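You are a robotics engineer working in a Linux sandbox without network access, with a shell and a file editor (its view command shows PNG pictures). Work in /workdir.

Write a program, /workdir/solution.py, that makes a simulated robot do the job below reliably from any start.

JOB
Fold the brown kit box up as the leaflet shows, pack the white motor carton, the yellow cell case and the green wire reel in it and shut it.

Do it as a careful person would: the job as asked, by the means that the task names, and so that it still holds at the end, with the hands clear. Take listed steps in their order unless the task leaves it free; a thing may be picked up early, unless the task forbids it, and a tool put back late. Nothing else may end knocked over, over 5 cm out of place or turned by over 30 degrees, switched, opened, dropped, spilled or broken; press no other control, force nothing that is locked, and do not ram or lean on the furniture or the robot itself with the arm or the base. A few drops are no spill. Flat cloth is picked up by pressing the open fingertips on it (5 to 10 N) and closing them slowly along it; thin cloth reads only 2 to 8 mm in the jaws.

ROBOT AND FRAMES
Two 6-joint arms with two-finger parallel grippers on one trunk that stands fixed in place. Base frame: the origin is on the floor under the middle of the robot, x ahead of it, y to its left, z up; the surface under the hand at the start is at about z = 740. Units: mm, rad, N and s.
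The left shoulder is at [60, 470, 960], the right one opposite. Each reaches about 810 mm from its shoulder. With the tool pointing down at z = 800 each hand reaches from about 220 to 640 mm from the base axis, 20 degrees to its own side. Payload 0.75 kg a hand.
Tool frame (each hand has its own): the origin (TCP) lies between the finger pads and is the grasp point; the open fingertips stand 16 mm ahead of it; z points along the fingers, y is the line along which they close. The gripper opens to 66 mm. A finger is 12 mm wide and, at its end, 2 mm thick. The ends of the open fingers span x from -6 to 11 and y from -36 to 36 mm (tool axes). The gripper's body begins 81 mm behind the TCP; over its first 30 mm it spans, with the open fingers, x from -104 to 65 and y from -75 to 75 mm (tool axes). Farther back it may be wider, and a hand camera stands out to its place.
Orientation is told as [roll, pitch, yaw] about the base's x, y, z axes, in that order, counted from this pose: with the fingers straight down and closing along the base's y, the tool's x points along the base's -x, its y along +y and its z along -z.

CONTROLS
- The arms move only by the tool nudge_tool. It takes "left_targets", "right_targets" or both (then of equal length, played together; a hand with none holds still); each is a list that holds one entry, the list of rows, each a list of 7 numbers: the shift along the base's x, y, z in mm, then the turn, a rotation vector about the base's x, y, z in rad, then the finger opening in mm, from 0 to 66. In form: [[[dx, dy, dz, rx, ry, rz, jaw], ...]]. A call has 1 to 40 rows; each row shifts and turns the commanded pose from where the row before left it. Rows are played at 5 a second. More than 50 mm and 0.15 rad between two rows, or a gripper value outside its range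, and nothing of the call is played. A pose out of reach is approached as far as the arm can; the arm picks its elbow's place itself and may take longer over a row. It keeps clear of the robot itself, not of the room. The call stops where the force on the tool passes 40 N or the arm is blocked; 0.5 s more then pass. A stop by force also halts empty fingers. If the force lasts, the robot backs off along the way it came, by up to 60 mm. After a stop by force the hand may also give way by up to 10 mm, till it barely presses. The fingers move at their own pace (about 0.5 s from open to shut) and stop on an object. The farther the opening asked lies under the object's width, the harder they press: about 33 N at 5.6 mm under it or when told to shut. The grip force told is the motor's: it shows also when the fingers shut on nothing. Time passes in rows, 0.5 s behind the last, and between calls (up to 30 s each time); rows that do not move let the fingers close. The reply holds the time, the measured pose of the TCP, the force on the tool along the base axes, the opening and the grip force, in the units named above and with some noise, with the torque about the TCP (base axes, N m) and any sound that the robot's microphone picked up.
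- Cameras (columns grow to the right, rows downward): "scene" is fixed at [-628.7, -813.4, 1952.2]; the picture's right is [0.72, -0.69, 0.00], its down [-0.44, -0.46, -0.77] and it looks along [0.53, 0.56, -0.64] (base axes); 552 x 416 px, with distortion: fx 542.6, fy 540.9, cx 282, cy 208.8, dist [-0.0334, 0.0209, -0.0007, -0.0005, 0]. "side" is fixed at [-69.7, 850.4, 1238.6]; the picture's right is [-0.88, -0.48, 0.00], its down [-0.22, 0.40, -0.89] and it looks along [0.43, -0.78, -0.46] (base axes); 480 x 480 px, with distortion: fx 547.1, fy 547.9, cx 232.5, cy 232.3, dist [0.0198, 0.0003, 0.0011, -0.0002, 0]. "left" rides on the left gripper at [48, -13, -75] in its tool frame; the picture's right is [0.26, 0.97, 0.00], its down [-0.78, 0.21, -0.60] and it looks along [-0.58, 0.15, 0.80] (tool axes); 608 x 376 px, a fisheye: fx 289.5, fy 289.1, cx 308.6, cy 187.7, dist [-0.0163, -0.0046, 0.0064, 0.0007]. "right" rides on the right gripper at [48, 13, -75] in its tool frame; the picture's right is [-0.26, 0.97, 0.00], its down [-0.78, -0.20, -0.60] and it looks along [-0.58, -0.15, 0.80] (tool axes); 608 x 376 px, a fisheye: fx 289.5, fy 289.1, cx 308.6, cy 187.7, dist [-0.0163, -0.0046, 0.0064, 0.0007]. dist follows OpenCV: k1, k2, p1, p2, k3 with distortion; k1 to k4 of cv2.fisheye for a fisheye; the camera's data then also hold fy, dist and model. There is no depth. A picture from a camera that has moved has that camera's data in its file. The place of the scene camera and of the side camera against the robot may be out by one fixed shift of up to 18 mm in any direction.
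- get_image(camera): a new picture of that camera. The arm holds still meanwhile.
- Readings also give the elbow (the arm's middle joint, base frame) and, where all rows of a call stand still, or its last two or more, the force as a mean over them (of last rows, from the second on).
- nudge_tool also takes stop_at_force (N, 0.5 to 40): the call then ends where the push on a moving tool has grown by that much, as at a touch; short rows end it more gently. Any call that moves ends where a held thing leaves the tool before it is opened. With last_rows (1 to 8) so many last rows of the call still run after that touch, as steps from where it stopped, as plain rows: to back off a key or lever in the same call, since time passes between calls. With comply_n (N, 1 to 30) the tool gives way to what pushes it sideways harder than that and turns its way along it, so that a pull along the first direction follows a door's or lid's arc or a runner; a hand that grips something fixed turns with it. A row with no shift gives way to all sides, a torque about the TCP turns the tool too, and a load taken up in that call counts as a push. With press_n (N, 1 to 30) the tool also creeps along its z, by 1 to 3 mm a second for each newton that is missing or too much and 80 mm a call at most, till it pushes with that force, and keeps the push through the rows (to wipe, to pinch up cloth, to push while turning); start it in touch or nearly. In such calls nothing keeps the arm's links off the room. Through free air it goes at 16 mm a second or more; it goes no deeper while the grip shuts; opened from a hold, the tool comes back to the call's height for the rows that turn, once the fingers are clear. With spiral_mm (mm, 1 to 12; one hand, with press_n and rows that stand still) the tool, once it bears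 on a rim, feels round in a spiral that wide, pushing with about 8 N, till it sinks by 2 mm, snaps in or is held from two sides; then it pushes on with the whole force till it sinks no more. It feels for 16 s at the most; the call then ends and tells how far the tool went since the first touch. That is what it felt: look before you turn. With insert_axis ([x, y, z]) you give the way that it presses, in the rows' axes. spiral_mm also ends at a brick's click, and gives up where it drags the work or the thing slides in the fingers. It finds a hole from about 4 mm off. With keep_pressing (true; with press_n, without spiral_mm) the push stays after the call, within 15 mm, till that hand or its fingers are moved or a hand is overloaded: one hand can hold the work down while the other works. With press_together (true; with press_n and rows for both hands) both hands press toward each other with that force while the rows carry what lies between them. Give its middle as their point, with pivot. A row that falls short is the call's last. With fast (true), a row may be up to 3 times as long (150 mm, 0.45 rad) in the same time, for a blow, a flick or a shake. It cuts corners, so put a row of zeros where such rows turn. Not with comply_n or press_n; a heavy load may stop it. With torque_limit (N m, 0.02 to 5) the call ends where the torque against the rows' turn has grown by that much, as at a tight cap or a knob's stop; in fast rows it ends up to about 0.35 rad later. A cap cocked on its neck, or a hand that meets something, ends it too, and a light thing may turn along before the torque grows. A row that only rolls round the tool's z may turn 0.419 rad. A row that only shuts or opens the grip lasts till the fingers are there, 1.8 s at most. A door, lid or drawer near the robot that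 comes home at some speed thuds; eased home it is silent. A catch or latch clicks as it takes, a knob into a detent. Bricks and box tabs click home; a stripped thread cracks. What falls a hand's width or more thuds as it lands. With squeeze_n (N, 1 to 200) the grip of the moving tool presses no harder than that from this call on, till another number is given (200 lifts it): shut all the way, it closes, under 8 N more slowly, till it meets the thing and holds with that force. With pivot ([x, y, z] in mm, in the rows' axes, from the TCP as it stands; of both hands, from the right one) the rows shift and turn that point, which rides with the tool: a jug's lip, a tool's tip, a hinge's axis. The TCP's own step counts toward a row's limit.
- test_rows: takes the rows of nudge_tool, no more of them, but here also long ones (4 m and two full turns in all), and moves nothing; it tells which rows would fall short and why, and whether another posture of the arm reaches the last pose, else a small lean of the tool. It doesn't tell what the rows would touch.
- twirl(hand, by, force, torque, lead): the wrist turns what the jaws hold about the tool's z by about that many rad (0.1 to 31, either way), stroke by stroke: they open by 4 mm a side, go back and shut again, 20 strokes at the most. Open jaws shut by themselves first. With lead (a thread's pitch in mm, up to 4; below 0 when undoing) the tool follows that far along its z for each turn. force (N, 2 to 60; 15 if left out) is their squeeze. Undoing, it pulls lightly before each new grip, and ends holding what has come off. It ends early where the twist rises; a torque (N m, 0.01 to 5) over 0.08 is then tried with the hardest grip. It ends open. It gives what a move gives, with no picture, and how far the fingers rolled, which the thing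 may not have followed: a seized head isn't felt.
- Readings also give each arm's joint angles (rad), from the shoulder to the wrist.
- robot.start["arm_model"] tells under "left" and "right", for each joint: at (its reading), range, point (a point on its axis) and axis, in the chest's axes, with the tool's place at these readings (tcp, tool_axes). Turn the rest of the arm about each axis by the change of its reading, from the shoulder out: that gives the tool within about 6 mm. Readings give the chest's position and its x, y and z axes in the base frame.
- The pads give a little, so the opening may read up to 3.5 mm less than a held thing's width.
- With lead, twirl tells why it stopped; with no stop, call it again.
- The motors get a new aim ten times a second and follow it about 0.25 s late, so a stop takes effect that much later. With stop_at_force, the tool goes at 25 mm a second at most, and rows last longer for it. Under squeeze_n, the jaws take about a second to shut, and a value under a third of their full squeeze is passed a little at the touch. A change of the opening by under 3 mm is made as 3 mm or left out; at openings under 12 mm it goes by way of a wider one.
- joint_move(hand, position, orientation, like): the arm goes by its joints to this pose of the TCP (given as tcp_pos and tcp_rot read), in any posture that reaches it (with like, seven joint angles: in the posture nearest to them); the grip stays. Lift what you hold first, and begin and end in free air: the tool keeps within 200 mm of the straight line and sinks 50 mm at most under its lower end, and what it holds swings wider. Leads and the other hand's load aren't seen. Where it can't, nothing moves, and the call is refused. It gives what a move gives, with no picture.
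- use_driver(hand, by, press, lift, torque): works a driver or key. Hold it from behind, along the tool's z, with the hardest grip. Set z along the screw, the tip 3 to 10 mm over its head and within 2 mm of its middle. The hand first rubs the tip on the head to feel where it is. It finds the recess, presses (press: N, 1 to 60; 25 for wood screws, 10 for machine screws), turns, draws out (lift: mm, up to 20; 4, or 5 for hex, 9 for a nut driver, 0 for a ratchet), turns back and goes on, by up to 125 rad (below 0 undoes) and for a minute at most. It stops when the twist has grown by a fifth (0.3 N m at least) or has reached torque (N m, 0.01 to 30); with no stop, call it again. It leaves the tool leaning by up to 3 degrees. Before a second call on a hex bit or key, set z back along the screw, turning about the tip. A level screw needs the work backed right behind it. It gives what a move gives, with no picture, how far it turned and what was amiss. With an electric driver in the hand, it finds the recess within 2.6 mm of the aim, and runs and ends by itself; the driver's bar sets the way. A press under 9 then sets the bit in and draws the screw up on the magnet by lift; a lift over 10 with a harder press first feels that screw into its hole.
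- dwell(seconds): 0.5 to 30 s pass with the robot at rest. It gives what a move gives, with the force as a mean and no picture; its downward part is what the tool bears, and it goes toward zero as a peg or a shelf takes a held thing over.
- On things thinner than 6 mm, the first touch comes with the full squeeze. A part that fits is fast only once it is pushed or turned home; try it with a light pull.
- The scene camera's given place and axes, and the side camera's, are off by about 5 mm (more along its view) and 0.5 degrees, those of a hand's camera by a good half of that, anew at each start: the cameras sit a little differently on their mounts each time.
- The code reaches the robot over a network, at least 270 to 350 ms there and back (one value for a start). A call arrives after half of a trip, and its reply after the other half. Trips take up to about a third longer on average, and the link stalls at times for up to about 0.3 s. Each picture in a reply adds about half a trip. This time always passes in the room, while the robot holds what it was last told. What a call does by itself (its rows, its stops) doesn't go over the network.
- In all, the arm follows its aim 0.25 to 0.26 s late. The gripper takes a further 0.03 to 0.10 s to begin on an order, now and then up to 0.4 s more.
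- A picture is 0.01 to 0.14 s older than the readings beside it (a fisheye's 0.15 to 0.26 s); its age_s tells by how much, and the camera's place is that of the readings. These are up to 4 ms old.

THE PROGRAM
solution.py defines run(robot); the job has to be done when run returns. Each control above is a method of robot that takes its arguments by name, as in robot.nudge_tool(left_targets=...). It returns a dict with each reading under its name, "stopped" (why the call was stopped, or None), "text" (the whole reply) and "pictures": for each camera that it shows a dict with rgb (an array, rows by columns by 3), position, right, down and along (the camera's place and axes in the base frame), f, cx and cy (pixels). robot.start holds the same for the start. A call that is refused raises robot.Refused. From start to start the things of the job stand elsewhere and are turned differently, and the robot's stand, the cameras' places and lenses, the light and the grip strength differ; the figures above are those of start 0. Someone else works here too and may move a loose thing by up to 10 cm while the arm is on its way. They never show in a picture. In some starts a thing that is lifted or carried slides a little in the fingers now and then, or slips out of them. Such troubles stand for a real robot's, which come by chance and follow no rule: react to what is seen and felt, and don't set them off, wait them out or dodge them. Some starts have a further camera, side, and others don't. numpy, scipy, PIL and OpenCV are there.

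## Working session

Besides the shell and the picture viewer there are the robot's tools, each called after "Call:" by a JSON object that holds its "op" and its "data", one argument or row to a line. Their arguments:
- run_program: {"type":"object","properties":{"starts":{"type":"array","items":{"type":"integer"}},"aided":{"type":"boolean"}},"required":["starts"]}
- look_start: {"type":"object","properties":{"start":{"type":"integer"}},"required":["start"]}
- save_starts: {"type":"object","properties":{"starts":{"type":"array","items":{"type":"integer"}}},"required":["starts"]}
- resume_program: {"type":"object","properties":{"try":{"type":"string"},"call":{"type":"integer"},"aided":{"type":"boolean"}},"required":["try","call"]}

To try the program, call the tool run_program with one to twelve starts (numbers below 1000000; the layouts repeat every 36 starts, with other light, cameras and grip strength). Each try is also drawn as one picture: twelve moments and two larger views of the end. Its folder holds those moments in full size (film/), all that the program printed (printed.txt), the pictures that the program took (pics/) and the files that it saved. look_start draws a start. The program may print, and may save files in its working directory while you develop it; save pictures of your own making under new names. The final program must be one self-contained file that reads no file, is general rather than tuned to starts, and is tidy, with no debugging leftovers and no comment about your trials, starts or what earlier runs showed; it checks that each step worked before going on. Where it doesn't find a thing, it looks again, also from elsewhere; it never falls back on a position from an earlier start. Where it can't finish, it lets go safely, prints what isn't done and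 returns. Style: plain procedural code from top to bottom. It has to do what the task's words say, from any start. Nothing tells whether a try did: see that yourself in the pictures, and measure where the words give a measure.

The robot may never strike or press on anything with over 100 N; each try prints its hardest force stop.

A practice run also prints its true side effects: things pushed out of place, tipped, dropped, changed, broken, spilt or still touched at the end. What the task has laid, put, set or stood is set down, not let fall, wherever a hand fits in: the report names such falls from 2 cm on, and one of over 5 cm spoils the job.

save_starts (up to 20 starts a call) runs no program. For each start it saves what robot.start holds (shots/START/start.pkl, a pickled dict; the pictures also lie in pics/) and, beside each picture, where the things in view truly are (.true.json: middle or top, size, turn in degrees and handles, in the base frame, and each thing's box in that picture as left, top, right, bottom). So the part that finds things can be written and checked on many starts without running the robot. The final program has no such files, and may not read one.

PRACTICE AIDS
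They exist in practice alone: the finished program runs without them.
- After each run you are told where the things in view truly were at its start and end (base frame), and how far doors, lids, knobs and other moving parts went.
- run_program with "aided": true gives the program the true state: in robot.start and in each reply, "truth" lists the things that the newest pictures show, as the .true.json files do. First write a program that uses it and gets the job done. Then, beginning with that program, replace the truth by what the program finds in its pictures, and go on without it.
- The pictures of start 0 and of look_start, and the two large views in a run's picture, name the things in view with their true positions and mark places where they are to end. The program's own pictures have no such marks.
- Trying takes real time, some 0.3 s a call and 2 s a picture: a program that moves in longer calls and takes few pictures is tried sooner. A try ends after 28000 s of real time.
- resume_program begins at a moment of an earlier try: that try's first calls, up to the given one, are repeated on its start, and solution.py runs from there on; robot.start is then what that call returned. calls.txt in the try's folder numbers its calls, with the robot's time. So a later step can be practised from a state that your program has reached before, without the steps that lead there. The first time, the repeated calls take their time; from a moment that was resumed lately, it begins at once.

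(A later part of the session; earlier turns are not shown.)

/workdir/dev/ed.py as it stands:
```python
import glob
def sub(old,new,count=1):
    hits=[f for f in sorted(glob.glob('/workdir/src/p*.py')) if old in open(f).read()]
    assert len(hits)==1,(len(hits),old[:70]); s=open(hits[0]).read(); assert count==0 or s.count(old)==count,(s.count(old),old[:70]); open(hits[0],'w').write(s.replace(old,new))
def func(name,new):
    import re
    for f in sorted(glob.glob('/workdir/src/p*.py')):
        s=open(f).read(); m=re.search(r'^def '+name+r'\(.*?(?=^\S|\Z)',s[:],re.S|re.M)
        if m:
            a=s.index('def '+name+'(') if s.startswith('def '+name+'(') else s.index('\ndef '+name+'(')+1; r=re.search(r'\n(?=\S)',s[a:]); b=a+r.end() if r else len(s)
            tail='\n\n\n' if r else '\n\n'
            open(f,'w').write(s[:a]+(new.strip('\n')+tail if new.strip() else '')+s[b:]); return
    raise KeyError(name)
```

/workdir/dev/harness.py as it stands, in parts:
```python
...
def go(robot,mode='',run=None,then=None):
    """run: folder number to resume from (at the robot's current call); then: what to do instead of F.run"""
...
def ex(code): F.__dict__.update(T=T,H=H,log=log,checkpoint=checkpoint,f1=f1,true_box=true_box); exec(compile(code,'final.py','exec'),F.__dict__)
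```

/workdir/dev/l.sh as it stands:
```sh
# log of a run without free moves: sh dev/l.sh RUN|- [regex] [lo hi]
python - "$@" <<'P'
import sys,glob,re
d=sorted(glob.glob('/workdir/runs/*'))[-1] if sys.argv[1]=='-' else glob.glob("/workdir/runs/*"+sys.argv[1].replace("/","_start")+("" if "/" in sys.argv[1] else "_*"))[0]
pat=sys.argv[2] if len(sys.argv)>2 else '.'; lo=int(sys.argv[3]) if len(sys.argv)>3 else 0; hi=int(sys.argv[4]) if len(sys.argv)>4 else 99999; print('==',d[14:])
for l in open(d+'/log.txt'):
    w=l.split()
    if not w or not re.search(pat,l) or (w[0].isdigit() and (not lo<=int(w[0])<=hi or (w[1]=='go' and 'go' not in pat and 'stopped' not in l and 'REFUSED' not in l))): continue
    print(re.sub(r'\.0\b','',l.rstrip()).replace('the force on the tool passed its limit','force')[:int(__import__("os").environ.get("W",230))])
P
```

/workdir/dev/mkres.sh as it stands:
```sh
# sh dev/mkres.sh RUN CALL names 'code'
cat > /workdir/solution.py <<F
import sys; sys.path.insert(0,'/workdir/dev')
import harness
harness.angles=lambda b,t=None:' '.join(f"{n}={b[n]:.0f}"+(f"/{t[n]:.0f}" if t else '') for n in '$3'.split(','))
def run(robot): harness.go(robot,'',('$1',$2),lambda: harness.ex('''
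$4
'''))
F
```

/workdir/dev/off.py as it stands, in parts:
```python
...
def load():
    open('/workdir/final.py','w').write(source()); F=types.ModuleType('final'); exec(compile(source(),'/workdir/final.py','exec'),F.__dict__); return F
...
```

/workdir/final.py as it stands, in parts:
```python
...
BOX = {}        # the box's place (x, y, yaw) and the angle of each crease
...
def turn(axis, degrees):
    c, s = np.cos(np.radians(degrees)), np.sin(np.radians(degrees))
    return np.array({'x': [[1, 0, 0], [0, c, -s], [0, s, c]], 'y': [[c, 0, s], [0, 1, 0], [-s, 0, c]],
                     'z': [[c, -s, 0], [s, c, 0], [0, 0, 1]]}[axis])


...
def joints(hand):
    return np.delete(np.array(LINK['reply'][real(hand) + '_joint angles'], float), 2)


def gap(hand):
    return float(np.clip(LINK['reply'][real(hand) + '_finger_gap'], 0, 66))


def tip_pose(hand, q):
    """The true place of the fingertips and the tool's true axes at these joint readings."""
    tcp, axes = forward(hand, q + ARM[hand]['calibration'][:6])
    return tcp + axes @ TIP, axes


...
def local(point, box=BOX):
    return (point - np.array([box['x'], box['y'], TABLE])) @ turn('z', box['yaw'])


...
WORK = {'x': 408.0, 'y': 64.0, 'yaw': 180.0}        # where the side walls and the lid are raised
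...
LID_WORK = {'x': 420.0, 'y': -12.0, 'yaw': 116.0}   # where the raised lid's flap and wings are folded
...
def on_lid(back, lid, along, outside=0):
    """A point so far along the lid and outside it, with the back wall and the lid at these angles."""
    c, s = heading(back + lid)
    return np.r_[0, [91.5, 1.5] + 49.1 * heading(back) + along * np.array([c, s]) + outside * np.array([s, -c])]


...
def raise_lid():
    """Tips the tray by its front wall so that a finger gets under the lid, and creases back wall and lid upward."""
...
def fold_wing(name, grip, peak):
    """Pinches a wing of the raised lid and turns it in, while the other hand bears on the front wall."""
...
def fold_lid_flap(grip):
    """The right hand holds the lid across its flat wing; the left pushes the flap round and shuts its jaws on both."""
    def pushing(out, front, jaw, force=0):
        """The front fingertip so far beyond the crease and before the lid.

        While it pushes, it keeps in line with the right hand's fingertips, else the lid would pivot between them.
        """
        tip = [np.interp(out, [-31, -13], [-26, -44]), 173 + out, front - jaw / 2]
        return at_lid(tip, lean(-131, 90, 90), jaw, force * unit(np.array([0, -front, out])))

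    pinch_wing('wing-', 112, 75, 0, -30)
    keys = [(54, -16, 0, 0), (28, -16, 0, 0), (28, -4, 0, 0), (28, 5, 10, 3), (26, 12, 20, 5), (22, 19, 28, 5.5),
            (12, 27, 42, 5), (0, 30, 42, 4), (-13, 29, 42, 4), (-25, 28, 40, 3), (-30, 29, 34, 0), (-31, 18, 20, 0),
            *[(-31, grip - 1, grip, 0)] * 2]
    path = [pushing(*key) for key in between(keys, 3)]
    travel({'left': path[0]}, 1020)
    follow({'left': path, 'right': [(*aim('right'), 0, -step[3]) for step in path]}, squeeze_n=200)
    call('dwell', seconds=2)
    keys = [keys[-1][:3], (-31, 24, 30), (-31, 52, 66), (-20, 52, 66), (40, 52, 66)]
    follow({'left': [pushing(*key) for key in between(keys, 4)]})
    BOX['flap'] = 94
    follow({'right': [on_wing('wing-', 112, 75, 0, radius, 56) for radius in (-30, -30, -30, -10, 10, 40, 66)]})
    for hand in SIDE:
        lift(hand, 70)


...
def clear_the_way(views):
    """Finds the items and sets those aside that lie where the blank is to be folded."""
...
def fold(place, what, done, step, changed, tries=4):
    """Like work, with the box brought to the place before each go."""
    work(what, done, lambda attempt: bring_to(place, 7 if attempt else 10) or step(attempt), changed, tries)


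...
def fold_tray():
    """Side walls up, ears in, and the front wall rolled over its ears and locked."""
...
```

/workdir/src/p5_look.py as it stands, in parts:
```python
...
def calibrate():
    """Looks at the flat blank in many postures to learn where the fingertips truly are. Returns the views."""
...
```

View /workdir/runs/141_start74/film.png

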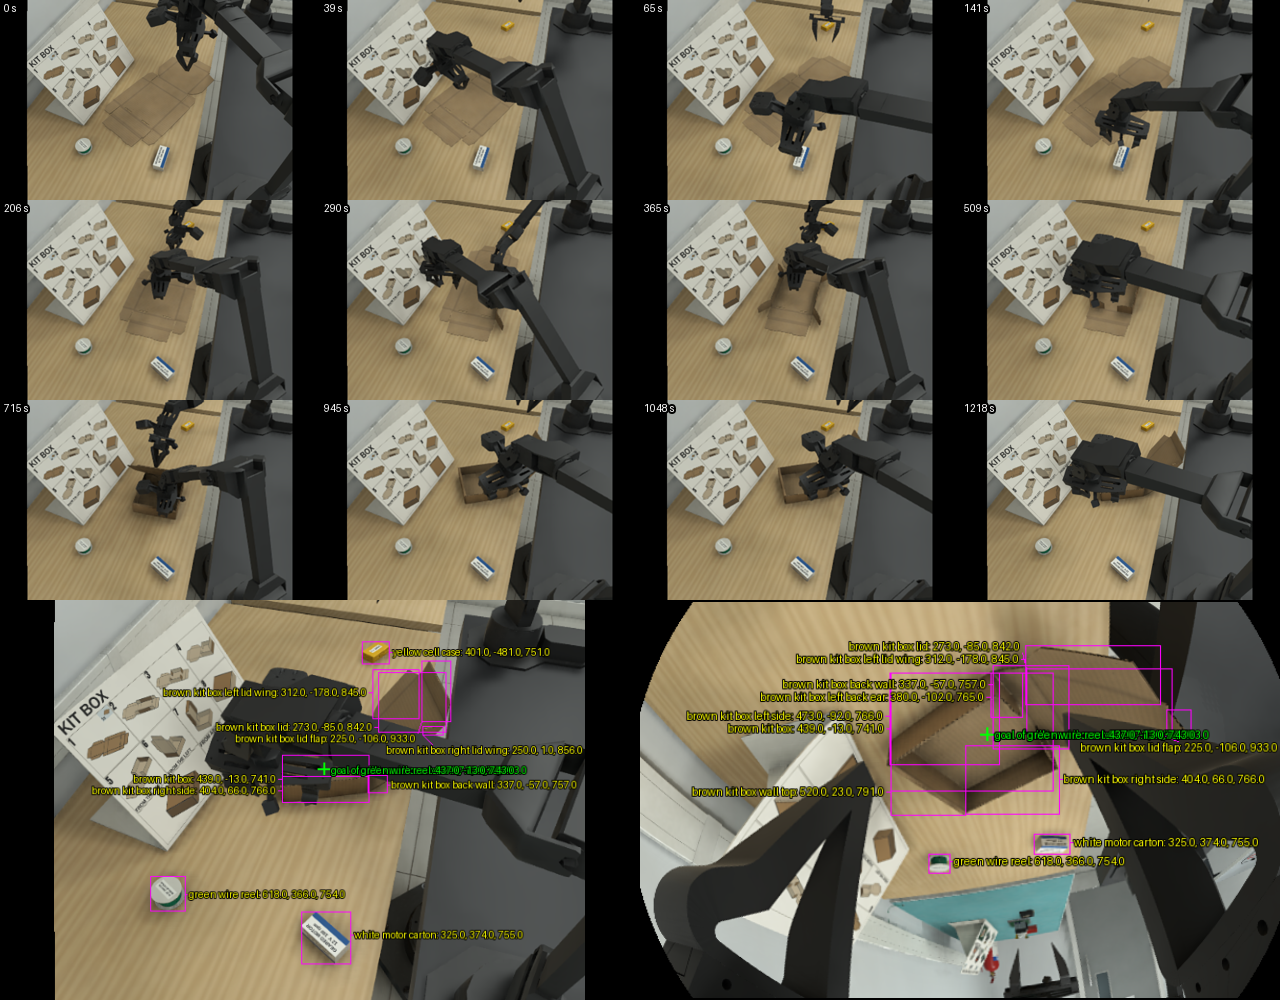

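```bash
cd /workdir; cat > solution.py <<'E'
import sys; sys.path.insert(0,'/workdir/dev')
import harness
def run(robot): harness.go(robot,'',None,lambda: harness.ex('''
clear_the_way(calibrate())
fold_tray()
fold(WORK, 'raising the lid', lambda: BOX['back'] > 28, lambda _: raise_lid(), ['back'])
fold(LID_WORK, 'wing', lambda: BOX['wing+'] > 66, lambda attempt: fold_wing('wing+', (135, 32), 130 + 2 * attempt), ['back', 'wing+'])
fold(LID_WORK, 'folding the flap', lambda: BOX['flap'] > 86, lambda attempt: fold_lid_flap(10), ['back', 'flap'], 1)
'''))
E
```

```text
(no output)
```

Call:
{"op": "run_program", "data": {
  "starts": [74,76,79,80],
  "aided": true
}}

```text
start 74: the program ran to its end; ended at 881 s after 446 calls; force stops 0; side effects: none; picture: runs/142_start74/film.png
truly, at the start (base frame, mm): brown kit box middle [444.0, 108.0, 741.0], turned 154.0 degrees; white motor carton middle [338.0, 338.0, 755.0], turned -93.0 degrees; brown kit box inside top [443.0, 106.0, 743.0], turned 154.0 degrees; yellow cell case middle [401.0, -481.0, 751.0], turned -117.0 degrees; green wire reel middle [618.0, 366.0, 754.0], turned 153.0 degrees; brown kit box lid middle [344.0, -97.0, 741.0], turned to 0.0 degrees (shut 90.0, open 0.0); brown kit box right lid wing middle [252.0, -55.0, 741.0], turned to 0.0 degrees (shut 90.0, open 0.0); brown kit box left lid wing middle [433.0, -144.0, 741.0], turned to 0.0 degrees (shut 90.0, open 0.0); brown kit box back wall middle [393.0, 3.0, 741.0], turned to -0.0 degrees (shut 90.0, open 0.0); brown kit box lid flap middle [297.0, -192.0, 741.0], turned to 0.0 degrees (shut 90.0, open 0.0); brown kit box right back ear middle [293.0, 52.0, 741.0], turned to 0.0 degrees (shut 90.0, open 0.0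); brown kit box left back ear middle [493.0, -45.0, 741.0], turned to 0.0 degrees (shut 90.0, open 0.0); brown kit box right side middle [344.0, 156.0, 741.0], turned to 0.0 degrees (shut 90.0, open 0.0); brown kit box left side middle [544.0, 59.0, 741.0], turned to 0.0 degrees (shut 90.0, open 0.0); brown kit box right front ear middle [396.0, 262.0, 741.0], turned to -0.0 degrees (shut 90.0, open 0.0); brown kit box front wall middle [495.0, 212.0, 741.0], turned to -0.0 degrees (shut 90.0, open 0.0)
truly, at the end (base frame, mm): brown kit box middle [429.0, -11.0, 741.0], turned 115.0 degrees; white motor carton middle [325.0, 374.0, 755.0], turned -29.0 degrees; brown kit box inside top [428.0, -12.0, 743.0], turned 115.0 degrees; yellow cell case middle [401.0, -481.0, 751.0], turned -117.0 degrees; green wire reel middle [618.0, 366.0, 754.0], turned 153.0 degrees; brown kit box left lid wing middle [310.0, -179.0, 847.0], turned to 0.3 degrees (shut 90.0, open 0.0); brown kit box lid flap middle [241.0, -100.0, 925.0], turned to 97.8 degrees (shut 90.0, open 0.0); brown kit box lid middle [269.0, -87.0, 845.0], turned to 16.6 degrees (shut 90.0, open 0.0); brown kit box left back ear middle [374.0, -102.0, 765.0], turned to 88.2 degrees (shut 90.0, open 0.0); brown kit box left side middle [466.0, -89.0, 766.0], turned to 91.5 degrees (shut 90.0, open 0.0); brown kit box right side middle [393.0, 67.0, 766.0], turned to 90.7 degrees (shut 90.0, open 0.0); brown kit box right front ear middle [485.0, 78.0, 766.0], turned to 89.6 degrees (shut 90.0, open 0.0); brown kit box back wall middle [329.0, -58.0, 757.0], turned to 39.4 degrees (shut 90.0, open 0.0); brown kit box right lid wing middle [243.0, -2.0, 857.0], turned to 73.2 degrees (shut 90.0, open 0.0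); brown kit box wall top middle [510.0, 27.0, 791.0], turned to 89.4 degrees (shut 90.0, open 0.0); brown kit box left front ear middle [534.0, -25.0, 765.0], turned to 89.6 degrees (shut 90.0, open 0.0)
truly, parts that move: brown kit box lid turns from 90 (shut) to 0 (open) degrees: 0 at the start, -1.2 to 38.6 on the way, 16.6 at the end; brown kit box right lid wing turns from 90 (shut) to 0 (open) degrees: 0 at the start, 0 to 129 on the way, 73.2 at the end; brown kit box left lid wing turns from 90 (shut) to 0 (open) degrees: 0 at the start, 0 to 0.4 on the way, 0.3 at the end; brown kit box back wall turns from 90 (shut) to 0 (open) degrees: -0 at the start, -2.2 to 44.9 on the way, 39.4 at the end; brown kit box lid flap turns from 90 (shut) to 0 (open) degrees: 0 at the start, 0 to 168.4 on the way, 97.8 at the end; brown kit box right back ear turns from 90 (shut) to 0 (open) degrees: 0 at the start, -73.3 to 154.1 on the way, 87.8 at the end; brown kit box left back ear turns from 90 (shut) to 0 (open) degrees: 0 at the start, -76 to 154.7 on the way, 88.2 at the end; brown kit box right side turns from 90 (shut) to 0 (open) degrees: 0 at the start, 0 to 159.4 on the way, 90.7 at the end

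start 76: the program ran to its end; ended at 886 s after 469 calls; force stops 0; side effects: none; picture: runs/142_start76/film.png
truly, at the start (base frame, mm): brown kit box middle [450.0, 220.0, 741.0], turned 176.0 degrees; white motor carton middle [588.0, 501.0, 755.0], turned 64.0 degrees; brown kit box inside top [450.0, 218.0, 743.0], turned 176.0 degrees; yellow cell case middle [436.0, -302.0, 751.0], turned 157.0 degrees; green wire reel middle [412.0, 469.0, 754.0], turned 18.0 degrees; brown kit box right front ear middle [348.0, 345.0, 741.0], turned to -0.0 degrees (shut 90.0, open 0.0); brown kit box right lid wing middle [332.0, -3.0, 741.0], turned to 0.0 degrees (shut 90.0, open 0.0); brown kit box inner wall middle [462.0, 391.0, 741.0], turned to 0.0 degrees (shut 90.0, open 0.0); brown kit box wall top middle [460.0, 364.0, 741.0], turned to -0.0 degrees (shut 90.0, open 0.0); brown kit box front wall middle [458.0, 336.0, 741.0], turned to -0.0 degrees (shut 90.0, open 0.0); brown kit box right back ear middle [331.0, 113.0, 741.0], turned to 0.0 degrees (shut 90.0, open 0.0); brown kit box lid middle [433.0, -7.0, 741.0], turned to 0.0 degrees (shut 90.0, open 0.0); brown kit box lid flap middle [425.0, -113.0, 741.0], turned to 0.0 degrees (shut 90.0, open 0.0); brown kit box back wall middle [441.0, 104.0, 741.0], turned to -0.0 degrees (shut 90.0, open 0.0); brown kit box right side middle [339.0, 228.0, 741.0], turned to 0.0 degrees (shut 90.0, open 0.0); brown kit box left front ear middle [569.0, 329.0, 741.0], turned to -0.0 degrees (shut 90.0, open 0.0)
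truly, at the end (base frame, mm): brown kit box middle [437.0, -13.0, 741.0], turned 115.0 degrees; white motor carton middle [588.0, 501.0, 755.0], turned 64.0 degrees; brown kit box inside top [435.0, -14.0, 743.0], turned 115.0 degrees; yellow cell case middle [440.0, -384.0, 751.0], turned -180.0 degrees; green wire reel middle [412.0, 469.0, 754.0], turned 18.0 degrees; brown kit box left lid wing middle [318.0, -179.0, 849.0], turned to 0.3 degrees (shut 90.0, open 0.0); brown kit box lid flap middle [234.0, -107.0, 939.0], turned to 29.2 degrees (shut 90.0, open 0.0); brown kit box lid middle [278.0, -86.0, 846.0], turned to 16.5 degrees (shut 90.0, open 0.0); brown kit box left back ear middle [381.0, -103.0, 765.0], turned to 88.5 degrees (shut 90.0, open 0.0); brown kit box left side middle [473.0, -91.0, 766.0], turned to 91.5 degrees (shut 90.0, open 0.0); brown kit box right side middle [401.0, 66.0, 766.0], turned to 90.4 degrees (shut 90.0, open 0.0); brown kit box right front ear middle [493.0, 76.0, 766.0], turned to 89.6 degrees (shut 90.0, open 0.0); brown kit box back wall middle [337.0, -59.0, 758.0], turned to 40.8 degrees (shut 90.0, open 0.0); brown kit box right lid wing middle [253.0, -1.0, 859.0], turned to 73.0 degrees (shut 90.0, open 0.0); brown kit box wall top middle [517.0, 24.0, 790.0], turned to 91.2 degrees (shut 90.0, open 0.0); brown kit box left front ear middle [541.0, -27.0, 765.0], turned to 89.6 degrees (shut 90.0, open 0.0)
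truly, parts that move: brown kit box right front ear turns from 90 (shut) to 0 (open) degrees: -0 at the start, -72.3 to 154.5 on the way, 89.6 at the end; brown kit box right lid wing turns from 90 (shut) to 0 (open) degrees: 0 at the start, 0 to 129.3 on the way, 73 at the end; brown kit box inner wall turns from 90 (shut) to 0 (open) degrees: 0 at the start, 0 to 139.4 on the way, 87.9 at the end; brown kit box wall top turns from 90 (shut) to 0 (open) degrees: -0 at the start, -0.1 to 95 on the way, 91.2 at the end; brown kit box front wall turns from 90 (shut) to 0 (open) degrees: -0 at the start, -7.2 to 90.7 on the way, 89.4 at the end; brown kit box right back ear turns from 90 (shut) to 0 (open) degrees: 0 at the start, -72.3 to 154.7 on the way, 88 at the end; brown kit box lid turns from 90 (shut) to 0 (open) degrees: 0 at the start, -1.2 to 39.1 on the way, 16.5 at the end; brown kit box lid flap turns from 90 (shut) to 0 (open) degrees: 0 at the start, 0 to 29.2 on the way, 29.2 at the end
folding the side- panel: the side- panel slipped from the fingers
trouble folding the flap did not work

start 79: the program ran to its end; ended at 1002 s after 526 calls; force stops 0; side effects: none; picture: runs/142_start79/film.png
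truly, at the start (base frame, mm): brown kit box middle [472.0, 63.0, 741.0], turned 149.0 degrees; white motor carton middle [691.0, 274.0, 755.0], turned -141.0 degrees; brown kit box inside top [471.0, 62.0, 743.0], turned 149.0 degrees; yellow cell case middle [391.0, -355.0, 751.0], turned 157.0 degrees; green wire reel middle [371.0, 304.0, 754.0], turned -40.0 degrees; brown kit box right front ear middle [438.0, 221.0, 741.0], turned to -0.0 degrees (shut 90.0, open 0.0); brown kit box right side middle [377.0, 120.0, 741.0], turned to 0.0 degrees (shut 90.0, open 0.0); brown kit box lid middle [355.0, -132.0, 741.0], turned to 0.0 degrees (shut 90.0, open 0.0); brown kit box right lid wing middle [267.0, -82.0, 741.0], turned to 0.0 degrees (shut 90.0, open 0.0); brown kit box back wall middle [412.0, -37.0, 741.0], turned to -0.0 degrees (shut 90.0, open 0.0); brown kit box right back ear middle [317.0, 21.0, 741.0], turned to 0.0 degrees (shut 90.0, open 0.0); brown kit box left lid wing middle [440.0, -187.0, 741.0], turned to 0.0 degrees (shut 90.0, open 0.0); brown kit box lid flap middle [300.0, -223.0, 741.0], turned to 0.0 degrees (shut 90.0, open 0.0); brown kit box front wall middle [532.0, 163.0, 741.0], turned to -0.0 degrees (shut 90.0, open 0.0); brown kit box wall top middle [547.0, 187.0, 741.0], turned to -0.0 degrees (shut 90.0, open 0.0); brown kit box left back ear middle [508.0, -93.0, 741.0], turned to 0.0 degrees (shut 90.0, open 0.0)
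truly, at the end (base frame, mm): brown kit box middle [430.0, -19.0, 741.0], turned 114.0 degrees; white motor carton middle [691.0, 274.0, 755.0], turned -141.0 degrees; brown kit box inside top [428.0, -20.0, 743.0], turned 114.0 degrees; yellow cell case middle [390.0, -386.0, 751.0], turned 179.0 degrees; green wire reel middle [381.0, 373.0, 754.0], turned -39.0 degrees; brown kit box left lid wing middle [311.0, -183.0, 850.0], turned to 0.1 degrees (shut 90.0, open 0.0); brown kit box lid flap middle [228.0, -110.0, 941.0], turned to 26.7 degrees (shut 90.0, open 0.0); brown kit box lid middle [271.0, -91.0, 847.0], turned to 17.1 degrees (shut 90.0, open 0.0); brown kit box left back ear middle [372.0, -109.0, 765.0], turned to 88.5 degrees (shut 90.0, open 0.0); brown kit box left side middle [465.0, -97.0, 766.0], turned to 91.5 degrees (shut 90.0, open 0.0); brown kit box back wall middle [329.0, -64.0, 758.0], turned to 41.0 degrees (shut 90.0, open 0.0); brown kit box right side middle [394.0, 60.0, 766.0], turned to 90.5 degrees (shut 90.0, open 0.0); brown kit box right front ear middle [487.0, 69.0, 766.0], turned to 89.6 degrees (shut 90.0, open 0.0); brown kit box right lid wing middle [247.0, -5.0, 860.0], turned to 73.3 degrees (shut 90.0, open 0.0); brown kit box left front ear middle [533.0, -34.0, 765.0], turned to 89.6 degrees (shut 90.0, open 0.0); brown kit box wall top middle [510.0, 18.0, 791.0], turned to 90.4 degrees (shut 90.0, open 0.0)
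truly, parts that move: brown kit box right front ear turns from 90 (shut) to 0 (open) degrees: -0 at the start, -73.5 to 154.7 on the way, 89.6 at the end; brown kit box right side turns from 90 (shut) to 0 (open) degrees: 0 at the start, 0 to 159.4 on the way, 90.5 at the end; brown kit box lid turns from 90 (shut) to 0 (open) degrees: 0 at the start, -1.2 to 39 on the way, 17.1 at the end; brown kit box right lid wing turns from 90 (shut) to 0 (open) degrees: 0 at the start, 0 to 129.7 on the way, 73.3 at the end; brown kit box back wall turns from 90 (shut) to 0 (open) degrees: -0 at the start, -2.3 to 44.2 on the way, 41 at the end; brown kit box right back ear turns from 90 (shut) to 0 (open) degrees: 0 at the start, -73.5 to 154.3 on the way, 87.7 at the end; brown kit box left lid wing turns from 90 (shut) to 0 (open) degrees: 0 at the start, 0 to 0.2 on the way, 0.1 at the end; brown kit box lid flap turns from 90 (shut) to 0 (open) degrees: 0 at the start, 0 to 26.7 on the way, 26.7 at the end
trouble folding the flap did not work

start 80: the program ran to its end; ended at 901 s after 470 calls; force stops 0; side effects: none; picture: runs/142_start80/film.png
truly, at the start (base frame, mm): brown kit box middle [441.0, 72.0, 741.0], turned 174.0 degrees; white motor carton middle [570.0, 294.0, 755.0], turned 59.0 degrees; brown kit box inside top [441.0, 70.0, 743.0], turned 174.0 degrees; yellow cell case middle [561.0, -455.0, 751.0], turned -21.0 degrees; green wire reel middle [534.0, 426.0, 754.0], turned -53.0 degrees; brown kit box right front ear middle [343.0, 200.0, 741.0], turned to -0.0 degrees (shut 90.0, open 0.0); brown kit box inner wall middle [459.0, 243.0, 741.0], turned to 0.0 degrees (shut 90.0, open 0.0); brown kit box wall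 top middle [456.0, 215.0, 741.0], turned to -0.0 degrees (shut 90.0, open 0.0); brown kit box right back ear middle [319.0, -32.0, 741.0], turned to 0.0 degrees (shut 90.0, open 0.0); brown kit box front wall middle [453.0, 188.0, 741.0], turned to -0.0 degrees (shut 90.0, open 0.0); brown kit box right lid wing middle [317.0, -147.0, 741.0], turned to 0.0 degrees (shut 90.0, open 0.0); brown kit box back wall middle [429.0, -44.0, 741.0], turned to -0.0 degrees (shut 90.0, open 0.0); brown kit box right side middle [330.0, 83.0, 741.0], turned to 0.0 degrees (shut 90.0, open 0.0); brown kit box lid middle [418.0, -154.0, 741.0], turned to 0.0 degrees (shut 90.0, open 0.0); brown kit box left front ear middle [564.0, 177.0, 741.0], turned to -0.0 degrees (shut 90.0, open 0.0); brown kit box lid flap middle [407.0, -260.0, 741.0], turned to 0.0 degrees (shut 90.0, open 0.0)
truly, at the end (base frame, mm): brown kit box middle [434.0, -18.0, 741.0], turned 113.0 degrees; white motor carton middle [439.0, 370.0, 755.0], turned 0.0 degrees; brown kit box inside top [433.0, -18.0, 743.0], turned 113.0 degrees; yellow cell case middle [561.0, -455.0, 751.0], turned -21.0 degrees; green wire reel middle [534.0, 426.0, 754.0], turned -53.0 degrees; brown kit box left lid wing middle [308.0, -182.0, 846.0], turned to 0.1 degrees (shut 90.0, open 0.0); brown kit box lid flap middle [223.0, -109.0, 934.0], turned to 29.1 degrees (shut 90.0, open 0.0); brown kit box lid middle [270.0, -89.0, 843.0], turned to 16.5 degrees (shut 90.0, open 0.0); brown kit box left back ear middle [376.0, -107.0, 765.0], turned to 88.8 degrees (shut 90.0, open 0.0); brown kit box left side middle [468.0, -97.0, 766.0], turned to 91.5 degrees (shut 90.0, open 0.0); brown kit box right side middle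 [400.0, 61.0, 766.0], turned to 90.6 degrees (shut 90.0, open 0.0); brown kit box right front ear middle [493.0, 70.0, 766.0], turned to 89.6 degrees (shut 90.0, open 0.0); brown kit box back wall middle [333.0, -62.0, 757.0], turned to 38.7 degrees (shut 90.0, open 0.0); brown kit box right lid wing middle [247.0, -3.0, 856.0], turned to 73.1 degrees (shut 90.0, open 0.0); brown kit box wall top middle [516.0, 17.0, 791.0], turned to 89.0 degrees (shut 90.0, open 0.0); brown kit box left front ear middle [538.0, -35.0, 765.0], turned to 89.6 degrees (shut 90.0, open 0.0)
truly, parts that move: brown kit box right front ear turns from 90 (shut) to 0 (open) degrees: -0 at the start, -74.9 to 153.9 on the way, 89.6 at the end; brown kit box inner wall turns from 90 (shut) to 0 (open) degrees: 0 at the start, 0 to 139.9 on the way, 90.1 at the end; brown kit box wall top turns from 90 (shut) to 0 (open) degrees: -0 at the start, -0 to 92.1 on the way, 89 at the end; brown kit box right back ear turns from 90 (shut) to 0 (open) degrees: 0 at the start, -74.9 to 154.1 on the way, 87.7 at the end; brown kit box front wall turns from 90 (shut) to 0 (open) degrees: -0 at the start, -8.8 to 90.7 on the way, 89.4 at the end; brown kit box right lid wing turns from 90 (shut) to 0 (open) degrees: 0 at the start, 0 to 129.2 on the way, 73.1 at the end; brown kit box back wall turns from 90 (shut) to 0 (open) degrees: -0 at the start, -2.3 to 44.9 on the way, 38.7 at the end; brown kit box right side turns from 90 (shut) to 0 (open) degrees: 0 at the start, 0 to 159.8 on the way, 90.6 at the end
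trouble folding the flap did not work
```

```bash
cd /workdir; for s in 142/74 142/76 142/79 142/80 140/33 140/17 140/28 140/20; do W=400 sh dev/l.sh $s "fold_lid_flap:1214|pinch_wing|LOOK \('back', '(wing\+|flap)|==" | sed -E 's/side[+-]=[-0-9/?]+ //g; s/[fb]ear[+-]=[-0-9/?]+ ?//g; s/(front|top|inner)=[-0-9/?]+ //g' | grep -v "r \[[0-9]" | head -6 | cut -c1-190; done
```

```text
== 142_start74
415 LOOK ('back', 'wing+') [424.5 -8 116.6] err [-2.9 -6.5 -1] back=41/41 lid=16/16 wing+=72/73 
419 pinch_wing:1179 r [-52.1 177.3 137.6] d[-0.1 -0 1.4] r[-0.3 -0.3 0.1] F[0 0 0] g2
423 fold_lid_flap:1214 l [-28 191.7 170.4] d[-2 4.1 5.7] r[0.1 0.6 -0.6] F[4 -1 -0] g11.5 | r [-51.5 176.8 138.6] d[0.5 -0.5 2.4] r[-0.5 -0.4 0.1] F[-0 -1 1] g2 stopped in row 37 (left hand)
425 fold_lid_flap:1214 l [-27.4 190.4 166.4] d[-1.4 2.8 1.7] r[-0.1 0.4 -0.2] F[-7 4 3] g11.8 | r [-51.8 176.9 136.3] d[0.2 -0.4 0.1] r[0.6 -0.1 -0.3] F[5 -7 5] g2
446 LOOK ('back', 'flap') [429.4 -10.9 115.3] err [-3 -6.5 -0.8] back=41/39 lid=15/17 flap=97/98 wing+=71/73 
== 142_start76
440 LOOK ('back', 'wing+') [424.9 -7 117.1] err [-4 -3.3 -0.5] back=42/40 lid=13/15 wing+=72/73 
444 pinch_wing:1179 r [-52.3 181.3 135.2] d[-0.3 0.2 0.8] r[-0.4 -0.2 0.3] F[-1 1 0] g1.9
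448 fold_lid_flap:1214 l [-26.3 195.8 166.4] d[-0.3 3.2 4] r[0.5 0.6 0] F[9 -2 3] g9 | r [-54 177.5 136.8] d[-2 -3.6 2.4] r[-0.6 -0.2 -0.5] F[-1 -0 -1] g1.9
469 LOOK ('back', 'flap') [437 -12.9 114.7] err [-4 -3.3 -0.6] back=41/41 lid=17/16 flap=30/29 wing+=72/73 wing-=4/0
== 142_start79
497 LOOK ('back', 'wing+') [422.2 -14.4 116.1] err [-3.2 -1.5 -0.1] back=40/41 lid=18/16 wing+=72/73 
501 pinch_wing:1179 r [-51.8 177.7 138.8] d[0.2 1 2.4] r[-0.7 -0.1 0.3] F[0 0 0] g1.8
505 fold_lid_flap:1214 l [-26.6 188.9 168.3] d[-0.6 2.2 3.4] r[0 0.4 -0.2] F[6 -1 1] g10.3 | r [-52.7 174.2 139.8] d[-0.7 -2.4 3.4] r[-0.7 -0.2 -0.4] F[-0 -1 2] g1.8
526 LOOK ('back', 'flap') [429.6 -19 114.2] err [-3.3 -1.4 0.1] back=41/41 lid=18/17 flap=26/27 wing+=71/73 
== 142_start80
439 LOOK ('back', 'wing+') [422.8 -11 116.5] err [-1.6 -0.4 -0.1] back=41/41 lid=16/16 wing+=72/73 
443 pinch_wing:1179 r [-52.3 177.7 139.3] d[-0.3 0.3 3.2] r[-0.3 -0.2 0.1] F[-0 1 0] g1.9
447 fold_lid_flap:1214 l [-25.3 190.7 163.8] d[0.7 2.9 -0.8] r[0.2 -0.1 -0] F[4 -2 -0] g10.5 | r [-52.4 174.9 138.3] d[-0.4 -2.5 2.1] r[-0.8 -0.3 -0.2] F[-0 2 -0] g1.9 stopped in row 37 (lef
449 fold_lid_flap:1214 l [-26.1 190.4 164.7] d[-0.1 2.6 0.2] r[-0.1 0.1 -0.2] F[-7 4 0] g10.4 | r [-52.4 176.7 137] d[-0.4 -0.7 0.9] r[0.2 -0.4 -0.5] F[1 -4 2] g1.9
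470 LOOK ('back', 'flap') [434.3 -17.8 113.3] err [-1.8 -0.4 0.1] back=41/39 lid=14/16 flap=30/29 wing+=70/73 
== 140_start33
466 LOOK ('back', 'wing+') [424.2 -14.1 116.3] err [-2 2.7 -0.1] back=43/40 lid=12/15 wing+=71/73 
470 pinch_wing:1179 r [-51 180.8 137.5] d[1 -0.9 3.3] r[-0.5 -0.2 -0.1] F[1 0 1] g2.1
474 fold_lid_flap:1214 l [-25.8 195.6 165.6] d[0.2 2.1 3.6] r[-0.1 0.6 -0.1] F[-2 1 1] g10.7 | r [-52.1 181.2 135.3] d[-0.1 -0.4 1.2] r[-0.3 -0.4 -0] F[1 -1 -0] g2.1 stopped in row 38 (left 
476 fold_lid_flap:1214 l [-25.7 195.1 164.7] d[0.3 1.5 2.7] r[-0.2 0.4 -0.2] F[11 -1 3] g10.5 | r [-52.1 181.3 135.1] d[-0.1 -0.3 0.9] r[-0.1 -0.4 -0.1] F[-2 -3 -7] g2.1
497 LOOK ('back', 'flap') [431.9 -16.2 115.4] err [-1.4 3.8 0.3] back=39/42 lid=20/17 flap=91/97 wing+=72/73 
== 140_start17
415 LOOK ('back', 'wing+') [424.7 -14.9 115.8] err [-6.2 2.1 0.1] back=40/41 lid=18/17 wing+=72/73 
419 pinch_wing:1179 r [-52 175.9 138.6] d[-0 -0.8 2.5] r[-0.3 -0.1 0.1] F[0 1 0] g1.9
423 fold_lid_flap:1214 l [-27.2 188 170.2] d[-1.2 1.3 5.4] r[-0.1 0.5 -0.2] F[6 -2 3] g10.4 | r [-51.3 176.2 138.3] d[0.7 -0.5 2.1] r[-0.6 -0.1 0.3] F[0 1 1] g1.9
444 LOOK ('back', 'flap') [427.3 -14.2 115.7] err [-6.1 1.9 0.2] back=41/42 lid=19/18 flap=91/96 wing+=72/73 
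452 pinch_wing:1179 r [-101.9 166.3 125.5] d[0.1 -0.1 2] r[-0.3 -0.3 0.2] F[-1 0 0] g1.9
== 140_start28
460 LOOK ('back', 'wing+') [421.3 -6.3 117.4] err [-1.4 -7.3 -1.1] back=41/40 lid=15/16 wing+=72/74 
464 pinch_wing:1179 r [-53.2 179.1 136.8] d[-1.2 0.2 1.4] r[-0.3 -0.2 0.1] F[0 1 -0] g1.8
468 fold_lid_flap:1214 l [-27.4 192.6 168.5] d[-1.4 3 4.7] r[0.1 0.5 -0.4] F[-3 2 0] g6.8 | r [-51.7 177.3 138.5] d[0.3 -1.5 3.1] r[-0.3 -0.3 -0.1] F[0 -1 0] g1.8 stopped in row 37 (left han
470 fold_lid_flap:1214 l [-27.3 192.5 166.8] d[-1.3 2.9 3.1] r[-0 0.4 -0.6] F[-0 0 4] g10.2 | r [-51.6 178.9 135.7] d[0.4 0.1 0.2] r[-0.1 -0.2 0] F[3 -3 3] g1.8
491 LOOK ('back', 'flap') [423.9 -5.9 116.7] err [-1.5 -7.3 -1] back=41/39 lid=14/16 flap=94/94 wing+=71/74 
== 140_start20
549 pinch_wing:1179 r [-50.9 178.2 137.5] d[1.1 0.4 1.6] r[-0.3 -0.4 0] F[-1 3 -0] g1.9
553 fold_lid_flap:1214 l [-27.4 188.5 166.9] d[-1.4 0.3 2.6] r[-0.4 0.2 0.1] F[3 -2 -0] g10.6 | r [-51.6 177.4 138.6] d[0.4 -0.4 2.7] r[-0.4 -0.2 0.3] F[1 -0 -1] g1.9 stopped in row 39 (left
555 fold_lid_flap:1214 l [-27.5 188.8 166.3] d[-1.5 0.6 2] r[-0 0.4 -0.2] F[-13 4 -2] g10.3 | r [-50.9 177.6 137.1] d[1.1 -0.2 1.3] r[-0.1 -0.3 0.2] F[1 -1 4] g1.9
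584 pinch_wing:1179 r [-101 168.6 124.5] d[1 1 1.1] r[-0.1 -0.3 0] F[0 1 0] g1.9
```

```bash
cd /workdir; sh dev/mkres.sh 142 440 back,lid,flap "
pw=pinch_wing
def pinch_wing(*a):
    pw(*a); T('pinched',('back','lid','flap')); H['split']=2
H['cam']='scene'
try: fold_lid_flap(10)
except Exception as e: log('EXC',repr(e))
"
```

```text
(no output)
```

Call:
{"op": "resume_program", "data": {
  "try": "142_start76",
  "call": 440,
  "aided": true
}}

```text
start 76: the program ran to its end; ended at 931 s after 114 calls; force stops 0; side effects: none; picture: runs/143_start76/film.png
truly, at the start (base frame, mm): brown kit box middle [450.0, 220.0, 741.0], turned 176.0 degrees; white motor carton middle [588.0, 501.0, 755.0], turned 64.0 degrees; brown kit box inside top [450.0, 218.0, 743.0], turned 176.0 degrees; yellow cell case middle [436.0, -302.0, 751.0], turned 157.0 degrees; green wire reel middle [412.0, 469.0, 754.0], turned 18.0 degrees; brown kit box right front ear middle [348.0, 345.0, 741.0], turned to -0.0 degrees (shut 90.0, open 0.0); brown kit box right lid wing middle [332.0, -3.0, 741.0], turned to 0.0 degrees (shut 90.0, open 0.0); brown kit box inner wall middle [462.0, 391.0, 741.0], turned to 0.0 degrees (shut 90.0, open 0.0); brown kit box wall top middle [460.0, 364.0, 741.0], turned to -0.0 degrees (shut 90.0, open 0.0); brown kit box front wall middle [458.0, 336.0, 741.0], turned to -0.0 degrees (shut 90.0, open 0.0); brown kit box right back ear middle [331.0, 113.0, 741.0], turned to 0.0 degrees (shut 90.0, open 0.0); brown kit box lid middle [433.0, -7.0, 741.0], turned to 0.0 degrees (shut 90.0, open 0.0); brown kit box lid flap middle [425.0, -113.0, 741.0], turned to 0.0 degrees (shut 90.0, open 0.0); brown kit box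 back wall middle [441.0, 104.0, 741.0], turned to -0.0 degrees (shut 90.0, open 0.0); brown kit box right side middle [339.0, 228.0, 741.0], turned to 0.0 degrees (shut 90.0, open 0.0); brown kit box left front ear middle [569.0, 329.0, 741.0], turned to -0.0 degrees (shut 90.0, open 0.0)
truly, at the end (base frame, mm): brown kit box middle [439.0, -15.0, 741.0], turned 114.0 degrees; white motor carton middle [588.0, 501.0, 755.0], turned 64.0 degrees; brown kit box inside top [438.0, -16.0, 743.0], turned 114.0 degrees; yellow cell case middle [440.0, -384.0, 751.0], turned -180.0 degrees; green wire reel middle [412.0, 469.0, 754.0], turned 18.0 degrees; brown kit box left lid wing middle [314.0, -181.0, 846.0], turned to 0.2 degrees (shut 90.0, open 0.0); brown kit box lid flap middle [226.0, -110.0, 933.0], turned to 24.6 degrees (shut 90.0, open 0.0); brown kit box lid middle [275.0, -88.0, 843.0], turned to 16.4 degrees (shut 90.0, open 0.0); brown kit box left back ear middle [382.0, -105.0, 765.0], turned to 88.3 degrees (shut 90.0, open 0.0); brown kit box right lid wing middle [251.0, -3.0, 856.0], turned to 72.9 degrees (shut 90.0, open 0.0); brown kit box back wall middle [338.0, -60.0, 757.0], turned to 38.4 degrees (shut 90.0, open 0.0); brown kit box left side middle [474.0, -94.0, 766.0], turned to 91.4 degrees (shut 90.0, open 0.0); brown kit box right back ear middle [334.0, 2.0, 766.0], turned to 87.9 degrees (shut 90.0, open 0.0); brown kit box left front ear middle [543.0, -31.0, 765.0], turned to 89.6 degrees (shut 90.0, open 0.0); brown kit box wall top middle [520.0, 21.0, 790.0], turned to 91.0 degrees (shut 90.0, open 0.0); brown kit box right side middle [404.0, 64.0, 766.0], turned to 90.4 degrees (shut 90.0, open 0.0)
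truly, parts that move: brown kit box right front ear turns from 90 (shut) to 0 (open) degrees: -0 at the start, -72.3 to 154.5 on the way, 89.6 at the end; brown kit box right lid wing turns from 90 (shut) to 0 (open) degrees: 0 at the start, 0 to 129.3 on the way, 72.9 at the end; brown kit box inner wall turns from 90 (shut) to 0 (open) degrees: 0 at the start, 0 to 139.4 on the way, 87.9 at the end; brown kit box wall top turns from 90 (shut) to 0 (open) degrees: -0 at the start, -0.1 to 95 on the way, 91 at the end; brown kit box front wall turns from 90 (shut) to 0 (open) degrees: -0 at the start, -7.2 to 90.7 on the way, 89.4 at the end; brown kit box right back ear turns from 90 (shut) to 0 (open) degrees: 0 at the start, -72.3 to 154.7 on the way, 87.9 at the end; brown kit box lid turns from 90 (shut) to 0 (open) degrees: 0 at the start, -1.2 to 39.1 on the way, 16.4 at the end; brown kit box lid flap turns from 90 (shut) to 0 (open) degrees: 0 at the start, 0 to 68.6 on the way, 24.6 at the end
```

```bash
cd /workdir; W=230 sh dev/l.sh 143/76 "row|T |fold_lid_flap:1214" | awk '/fold_lid_flap/{sub(/^[0-9]+ fold_lid_flap:1214 /,""); gsub(/r\[[^]]*\]/,""); p=$0; next} {print $0, " ## ", p}' | head -24
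```

```text
== 143_start76  ##  
test says every row is in reach  ##  
   T pinched [426.5 -6.7 117.1] 44 16 1  ##  
      row 2 [428.1 -5.9 117.1] back=44 lid=15 flap=1  ##  l [-43.1 243.5 211.7] d[-17.1 50.8 49.4]  F[-14 6 -0] g0 | r [-52.5 180.6 136.1] d[-0.5 -0.5 1.7]  F[0 -0 1] g1.9
      row 4 [428.4 -5.7 117] back=44 lid=15 flap=2  ##  l [-43.3 236.8 207.4] d[-17.3 44.2 45.1]  F[-15 7 0] g0 | r [-52.5 179.9 136.4] d[-0.5 -1.1 2]  F[-0 -0 0] g1.9
      row 6 [428 -6.7 116.8] back=44 lid=15 flap=5  ##  l [-43.5 233.2 210.3] d[-17.5 40.6 47.9]  F[-14 7 -2] g0 | r [-52.5 179.5 136.6] d[-0.5 -1.5 2.2]  F[-0 -2 -3] g1.9
      row 8 [426.8 -8.4 116.5] back=45 lid=16 flap=13  ##  l [-43.1 229.4 211.7] d[-17.1 36.8 49.3]  F[-8 7 -4] g6.2 | r [-52.5 179.7 137.1] d[-0.5 -1.3 2.7]  F[1 -3 1] g1.9
      row 10 [425.9 -9.4 116.4] back=43 lid=19 flap=25  ##  l [-43.8 224.2 213] d[-17.8 31.5 50.7]  F[-11 9 -3] g13 | r [-52.4 180.8 137] d[-0.4 -0.2 2.7]  F[-2 -4 2] g1.9
      row 12 [424.6 -9.3 116.5] back=43 lid=20 flap=34  ##  l [-44.3 220.3 213] d[-18.3 27.7 50.6]  F[-14 11 -1] g19.2 | r [-52.4 180.8 137] d[-0.4 -0.2 2.7]  F[1 -6 1] g1.9
      row 14 [423.6 -8.9 116.7] back=42 lid=20 flap=46  ##  l [-43.9 216.6 211.9] d[-17.9 23.9 49.5]  F[-10 10 0] g24.8 | r [-51.6 181.3 137.5] d[0.4 0.2 3.1]  F[-1 -3 -1] g2.2
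      row 16 [419.1 -5.9 117.6] back=43 lid=19 flap=69  ##  l [-45.2 207.7 210.9] d[-19.2 15 48.6]  F[-9 6 2] g32.5 | r [-50.4 184.2 136.9] d[1.6 3.1 2.5]  F[-1 -1 -3] g1.9
      row 18 [420.9 -2.1 118] back=43 lid=16 flap=34  ##  l [-43.9 200 201.9] d[-17.9 7.4 39.6]  F[-9 4 0] g42.5 | r [-48.9 184.5 137.8] d[3.1 3.4 3.4]  F[-1 -0 -4] g1.9
      row 20 [424.7 -1.9 117.9] back=43 lid=14 flap=34  ##  l [-45.2 199.3 199.6] d[-19.2 6.7 37.3]  F[-10 5 3] g42.2 | r [-50.2 182.7 138.7] d[1.8 1.6 4.3]  F[-2 -2 -6] g1.9
      row 22 [427.6 -2.7 117.5] back=43 lid=14 flap=34  ##  l [-45.3 198.2 182] d[-19.3 5.6 19.7]  F[-1 1 3] g42.2 | r [-51.1 181 139.9] d[0.9 -0.1 5.5]  F[1 0 -3] g1.9
      row 24 [428.6 -3.6 117.3] back=43 lid=14 flap=34  ##  l [-43 197.4 171] d[-17 4.8 8.7]  F[-3 2 3] g42.2 | r [-51.9 179.9 140.9] d[0.1 -1.2 6.5]  F[1 2 -4] g1.9
      row 26 [430.8 -5.9 116.7] back=43 lid=14 flap=36  ##  l [-34.4 194.9 166.1] d[-8.4 2.3 3.8]  F[-13 5 -1] g42.2 | r [-52 179.6 140.3] d[-0 -1.5 5.9]  F[2 1 -4] g1.9
      row 28 [434.1 -6.1 116.3] back=43 lid=14 flap=36  ##  l [-30.1 193.7 166.9] d[-4.1 1.1 4.5]  F[-12 5 -1] g39.4 | r [-52.9 177.3 140.7] d[-0.9 -3.8 6.3]  F[0 -1 0] g1.9
      row 30 [432.8 -7.3 116.1] back=44 lid=15 flap=36  ##  l [-26.6 187 168.8] d[-0.6 -5.6 6.4]  F[-12 4 -3] g33.2 | r [-52.2 178.5 137.7] d[-0.2 -2.6 3.3]  F[-1 -2 2] g1.9
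      row 32 [433 -7.5 116.1] back=44 lid=15 flap=34  ##  l [-25.4 188.8 166] d[0.6 -3.8 3.7]  F[5 -1 3] g24.2 | r [-52.4 178.4 136.5] d[-0.4 -2.6 2.1]  F[-0 -2 -0] g1.9
      row 34 [434.2 -8.8 115.6] back=43 lid=16 flap=30  ##  l [-25.7 191.7 165.7] d[0.3 -1 3.4]  F[10 -3 0] g16.4 | r [-51.9 179.1 135.4] d[0.1 -2 1]  F[-0 0 1] g1.9
      row 36 [437.7 -10.4 115] back=42 lid=16 flap=20  ##  l [-25.5 195.8 163.5] d[0.5 3.1 1.2]  F[-1 1 0] g10.2 | r [-52.6 178.8 134.5] d[-0.6 -2.3 0.2]  F[1 1 -0] g1.9 stopped in row 2 (left hand): the held thing left the tool; the c
      row 2 [424.8 5.3 120.6] back=41 lid=14 flap=9  ##  l [-32.3 202.1 179.3] d[-6.3 9.4 16.9]  F[28 -17 -18] g1.9 | r [-55.5 179.1 149] d[-3.5 -1.9 14.7]  F[-14 5 14] g1.9
      row 4 [424.9 5.1 120.5] back=41 lid=13 flap=9  ##  l [-32.5 202.4 179.8] d[-6.5 9.8 17.5]  F[18 -12 -16] g1.9 | r [-55.4 179.4 148.9] d[-3.4 -1.6 14.5]  F[-13 7 12] g1.9
      row 6 [416.4 2.6 119.7] back=44 lid=16 flap=2  ##  l [-43.5 219 206] d[-17.5 26.4 43.6]  F[-2 1 -0] g7.8 | r [-51.4 183.1 139.4] d[0.6 2 5.1]  F[-1 -0 3] g1.9
```

```bash
cd /workdir; cat > /tmp/e.py <<'E'
from ed import *
sub("""    keys = [(54, -16, 0, 0), (28, -16, 0, 0), (28, -4, 0, 0), (28, 5, 10, 3), (26, 12, 20, 5), (22, 19, 28, 5.5),
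            (12, 27, 42, 5), (0, 30, 42, 4), (-13, 29, 42, 4), (-25, 28, 40, 3), (-30, 29, 34, 0), (-31, 18, 20, 0),
""","""    keys = [(54, -16, 0, 0), (27, -16, 0, 0), (27, -4, 0, 0), (26, 4, 10, 3), (23, 10, 20, 4), (19, 15, 28, 4),
            (10, 20, 36, 4), (0, 23, 38, 4), (-12, 24, 38, 4), (-24, 26, 38, 3), (-30, 29, 34, 0), (-31, 18, 20, 0),
""")
E
cd dev; PYTHONPATH=. python /tmp/e.py; python -c "import off; off.load()"; cd ..
cat > dev/flapres.py <<'E'
import sys,os; sys.path.insert(0,'/workdir/dev')
import harness, numpy as np
F=harness.F; H=harness.H
def ang(b,t=None):
    s=' '.join(f"{n}={b[n]:.0f}"+(f"/{t[n]:.0f}" if t else '') for n in('back','lid','flap'))
    if t is None:
        p,R=F.tip_pose('left',F.joints('left')); o=H['off']; bb={**b,'x':b['x']+o[0],'y':b['y']+o[1]}
        q=F.local(p,bb)-F.on_lid(b['back'],b['lid'],173); q=q@F.turn('x',b['back']+b['lid']); q[2]+=F.gap('left')/2
        s+=f" X={q[0]:.0f} out={q[1]:.0f} front={q[2]:.0f} r={np.hypot(q[1],q[2]):.0f} a={np.degrees(np.arctan2(q[2],q[1])):.0f} g={F.gap('left'):.0f}"
    return s
harness.angles=ang
SPLIT=SPLITVALUE
CALL={'76':440,'79':497,'80':439,'74':415}
def run(robot): harness.go(robot,'',('142',CALL[os.getcwd().split('t')[-1]]),lambda: harness.ex('''
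pw=pinch_wing
def pinch_wing(*a):
    pw(*a); H['split']=%d
fo=follow
def follow(paths,**k):
    try: return fo(paths,**k)
    finally:
        if len(paths)>1: H['split']=0
if H is not None and %d:
    cl=call
    def call(c,**k):
        r=cl(c,**k)
        if c=='nudge_tool' and H.get('split') and r['stopped']: raise SystemError('stop')
        return r
try:
    fold(LID_WORK, 'folding the flap', lambda: BOX['flap'] > 86, lambda attempt: fold_lid_flap(10), ['back', 'flap'], 1)
except SystemError: pass
'''%(SPLIT,SPLIT)))
E
sed 's/SPLITVALUE/2/' dev/flapres.py > solution.py
```

```text
(no output)
```

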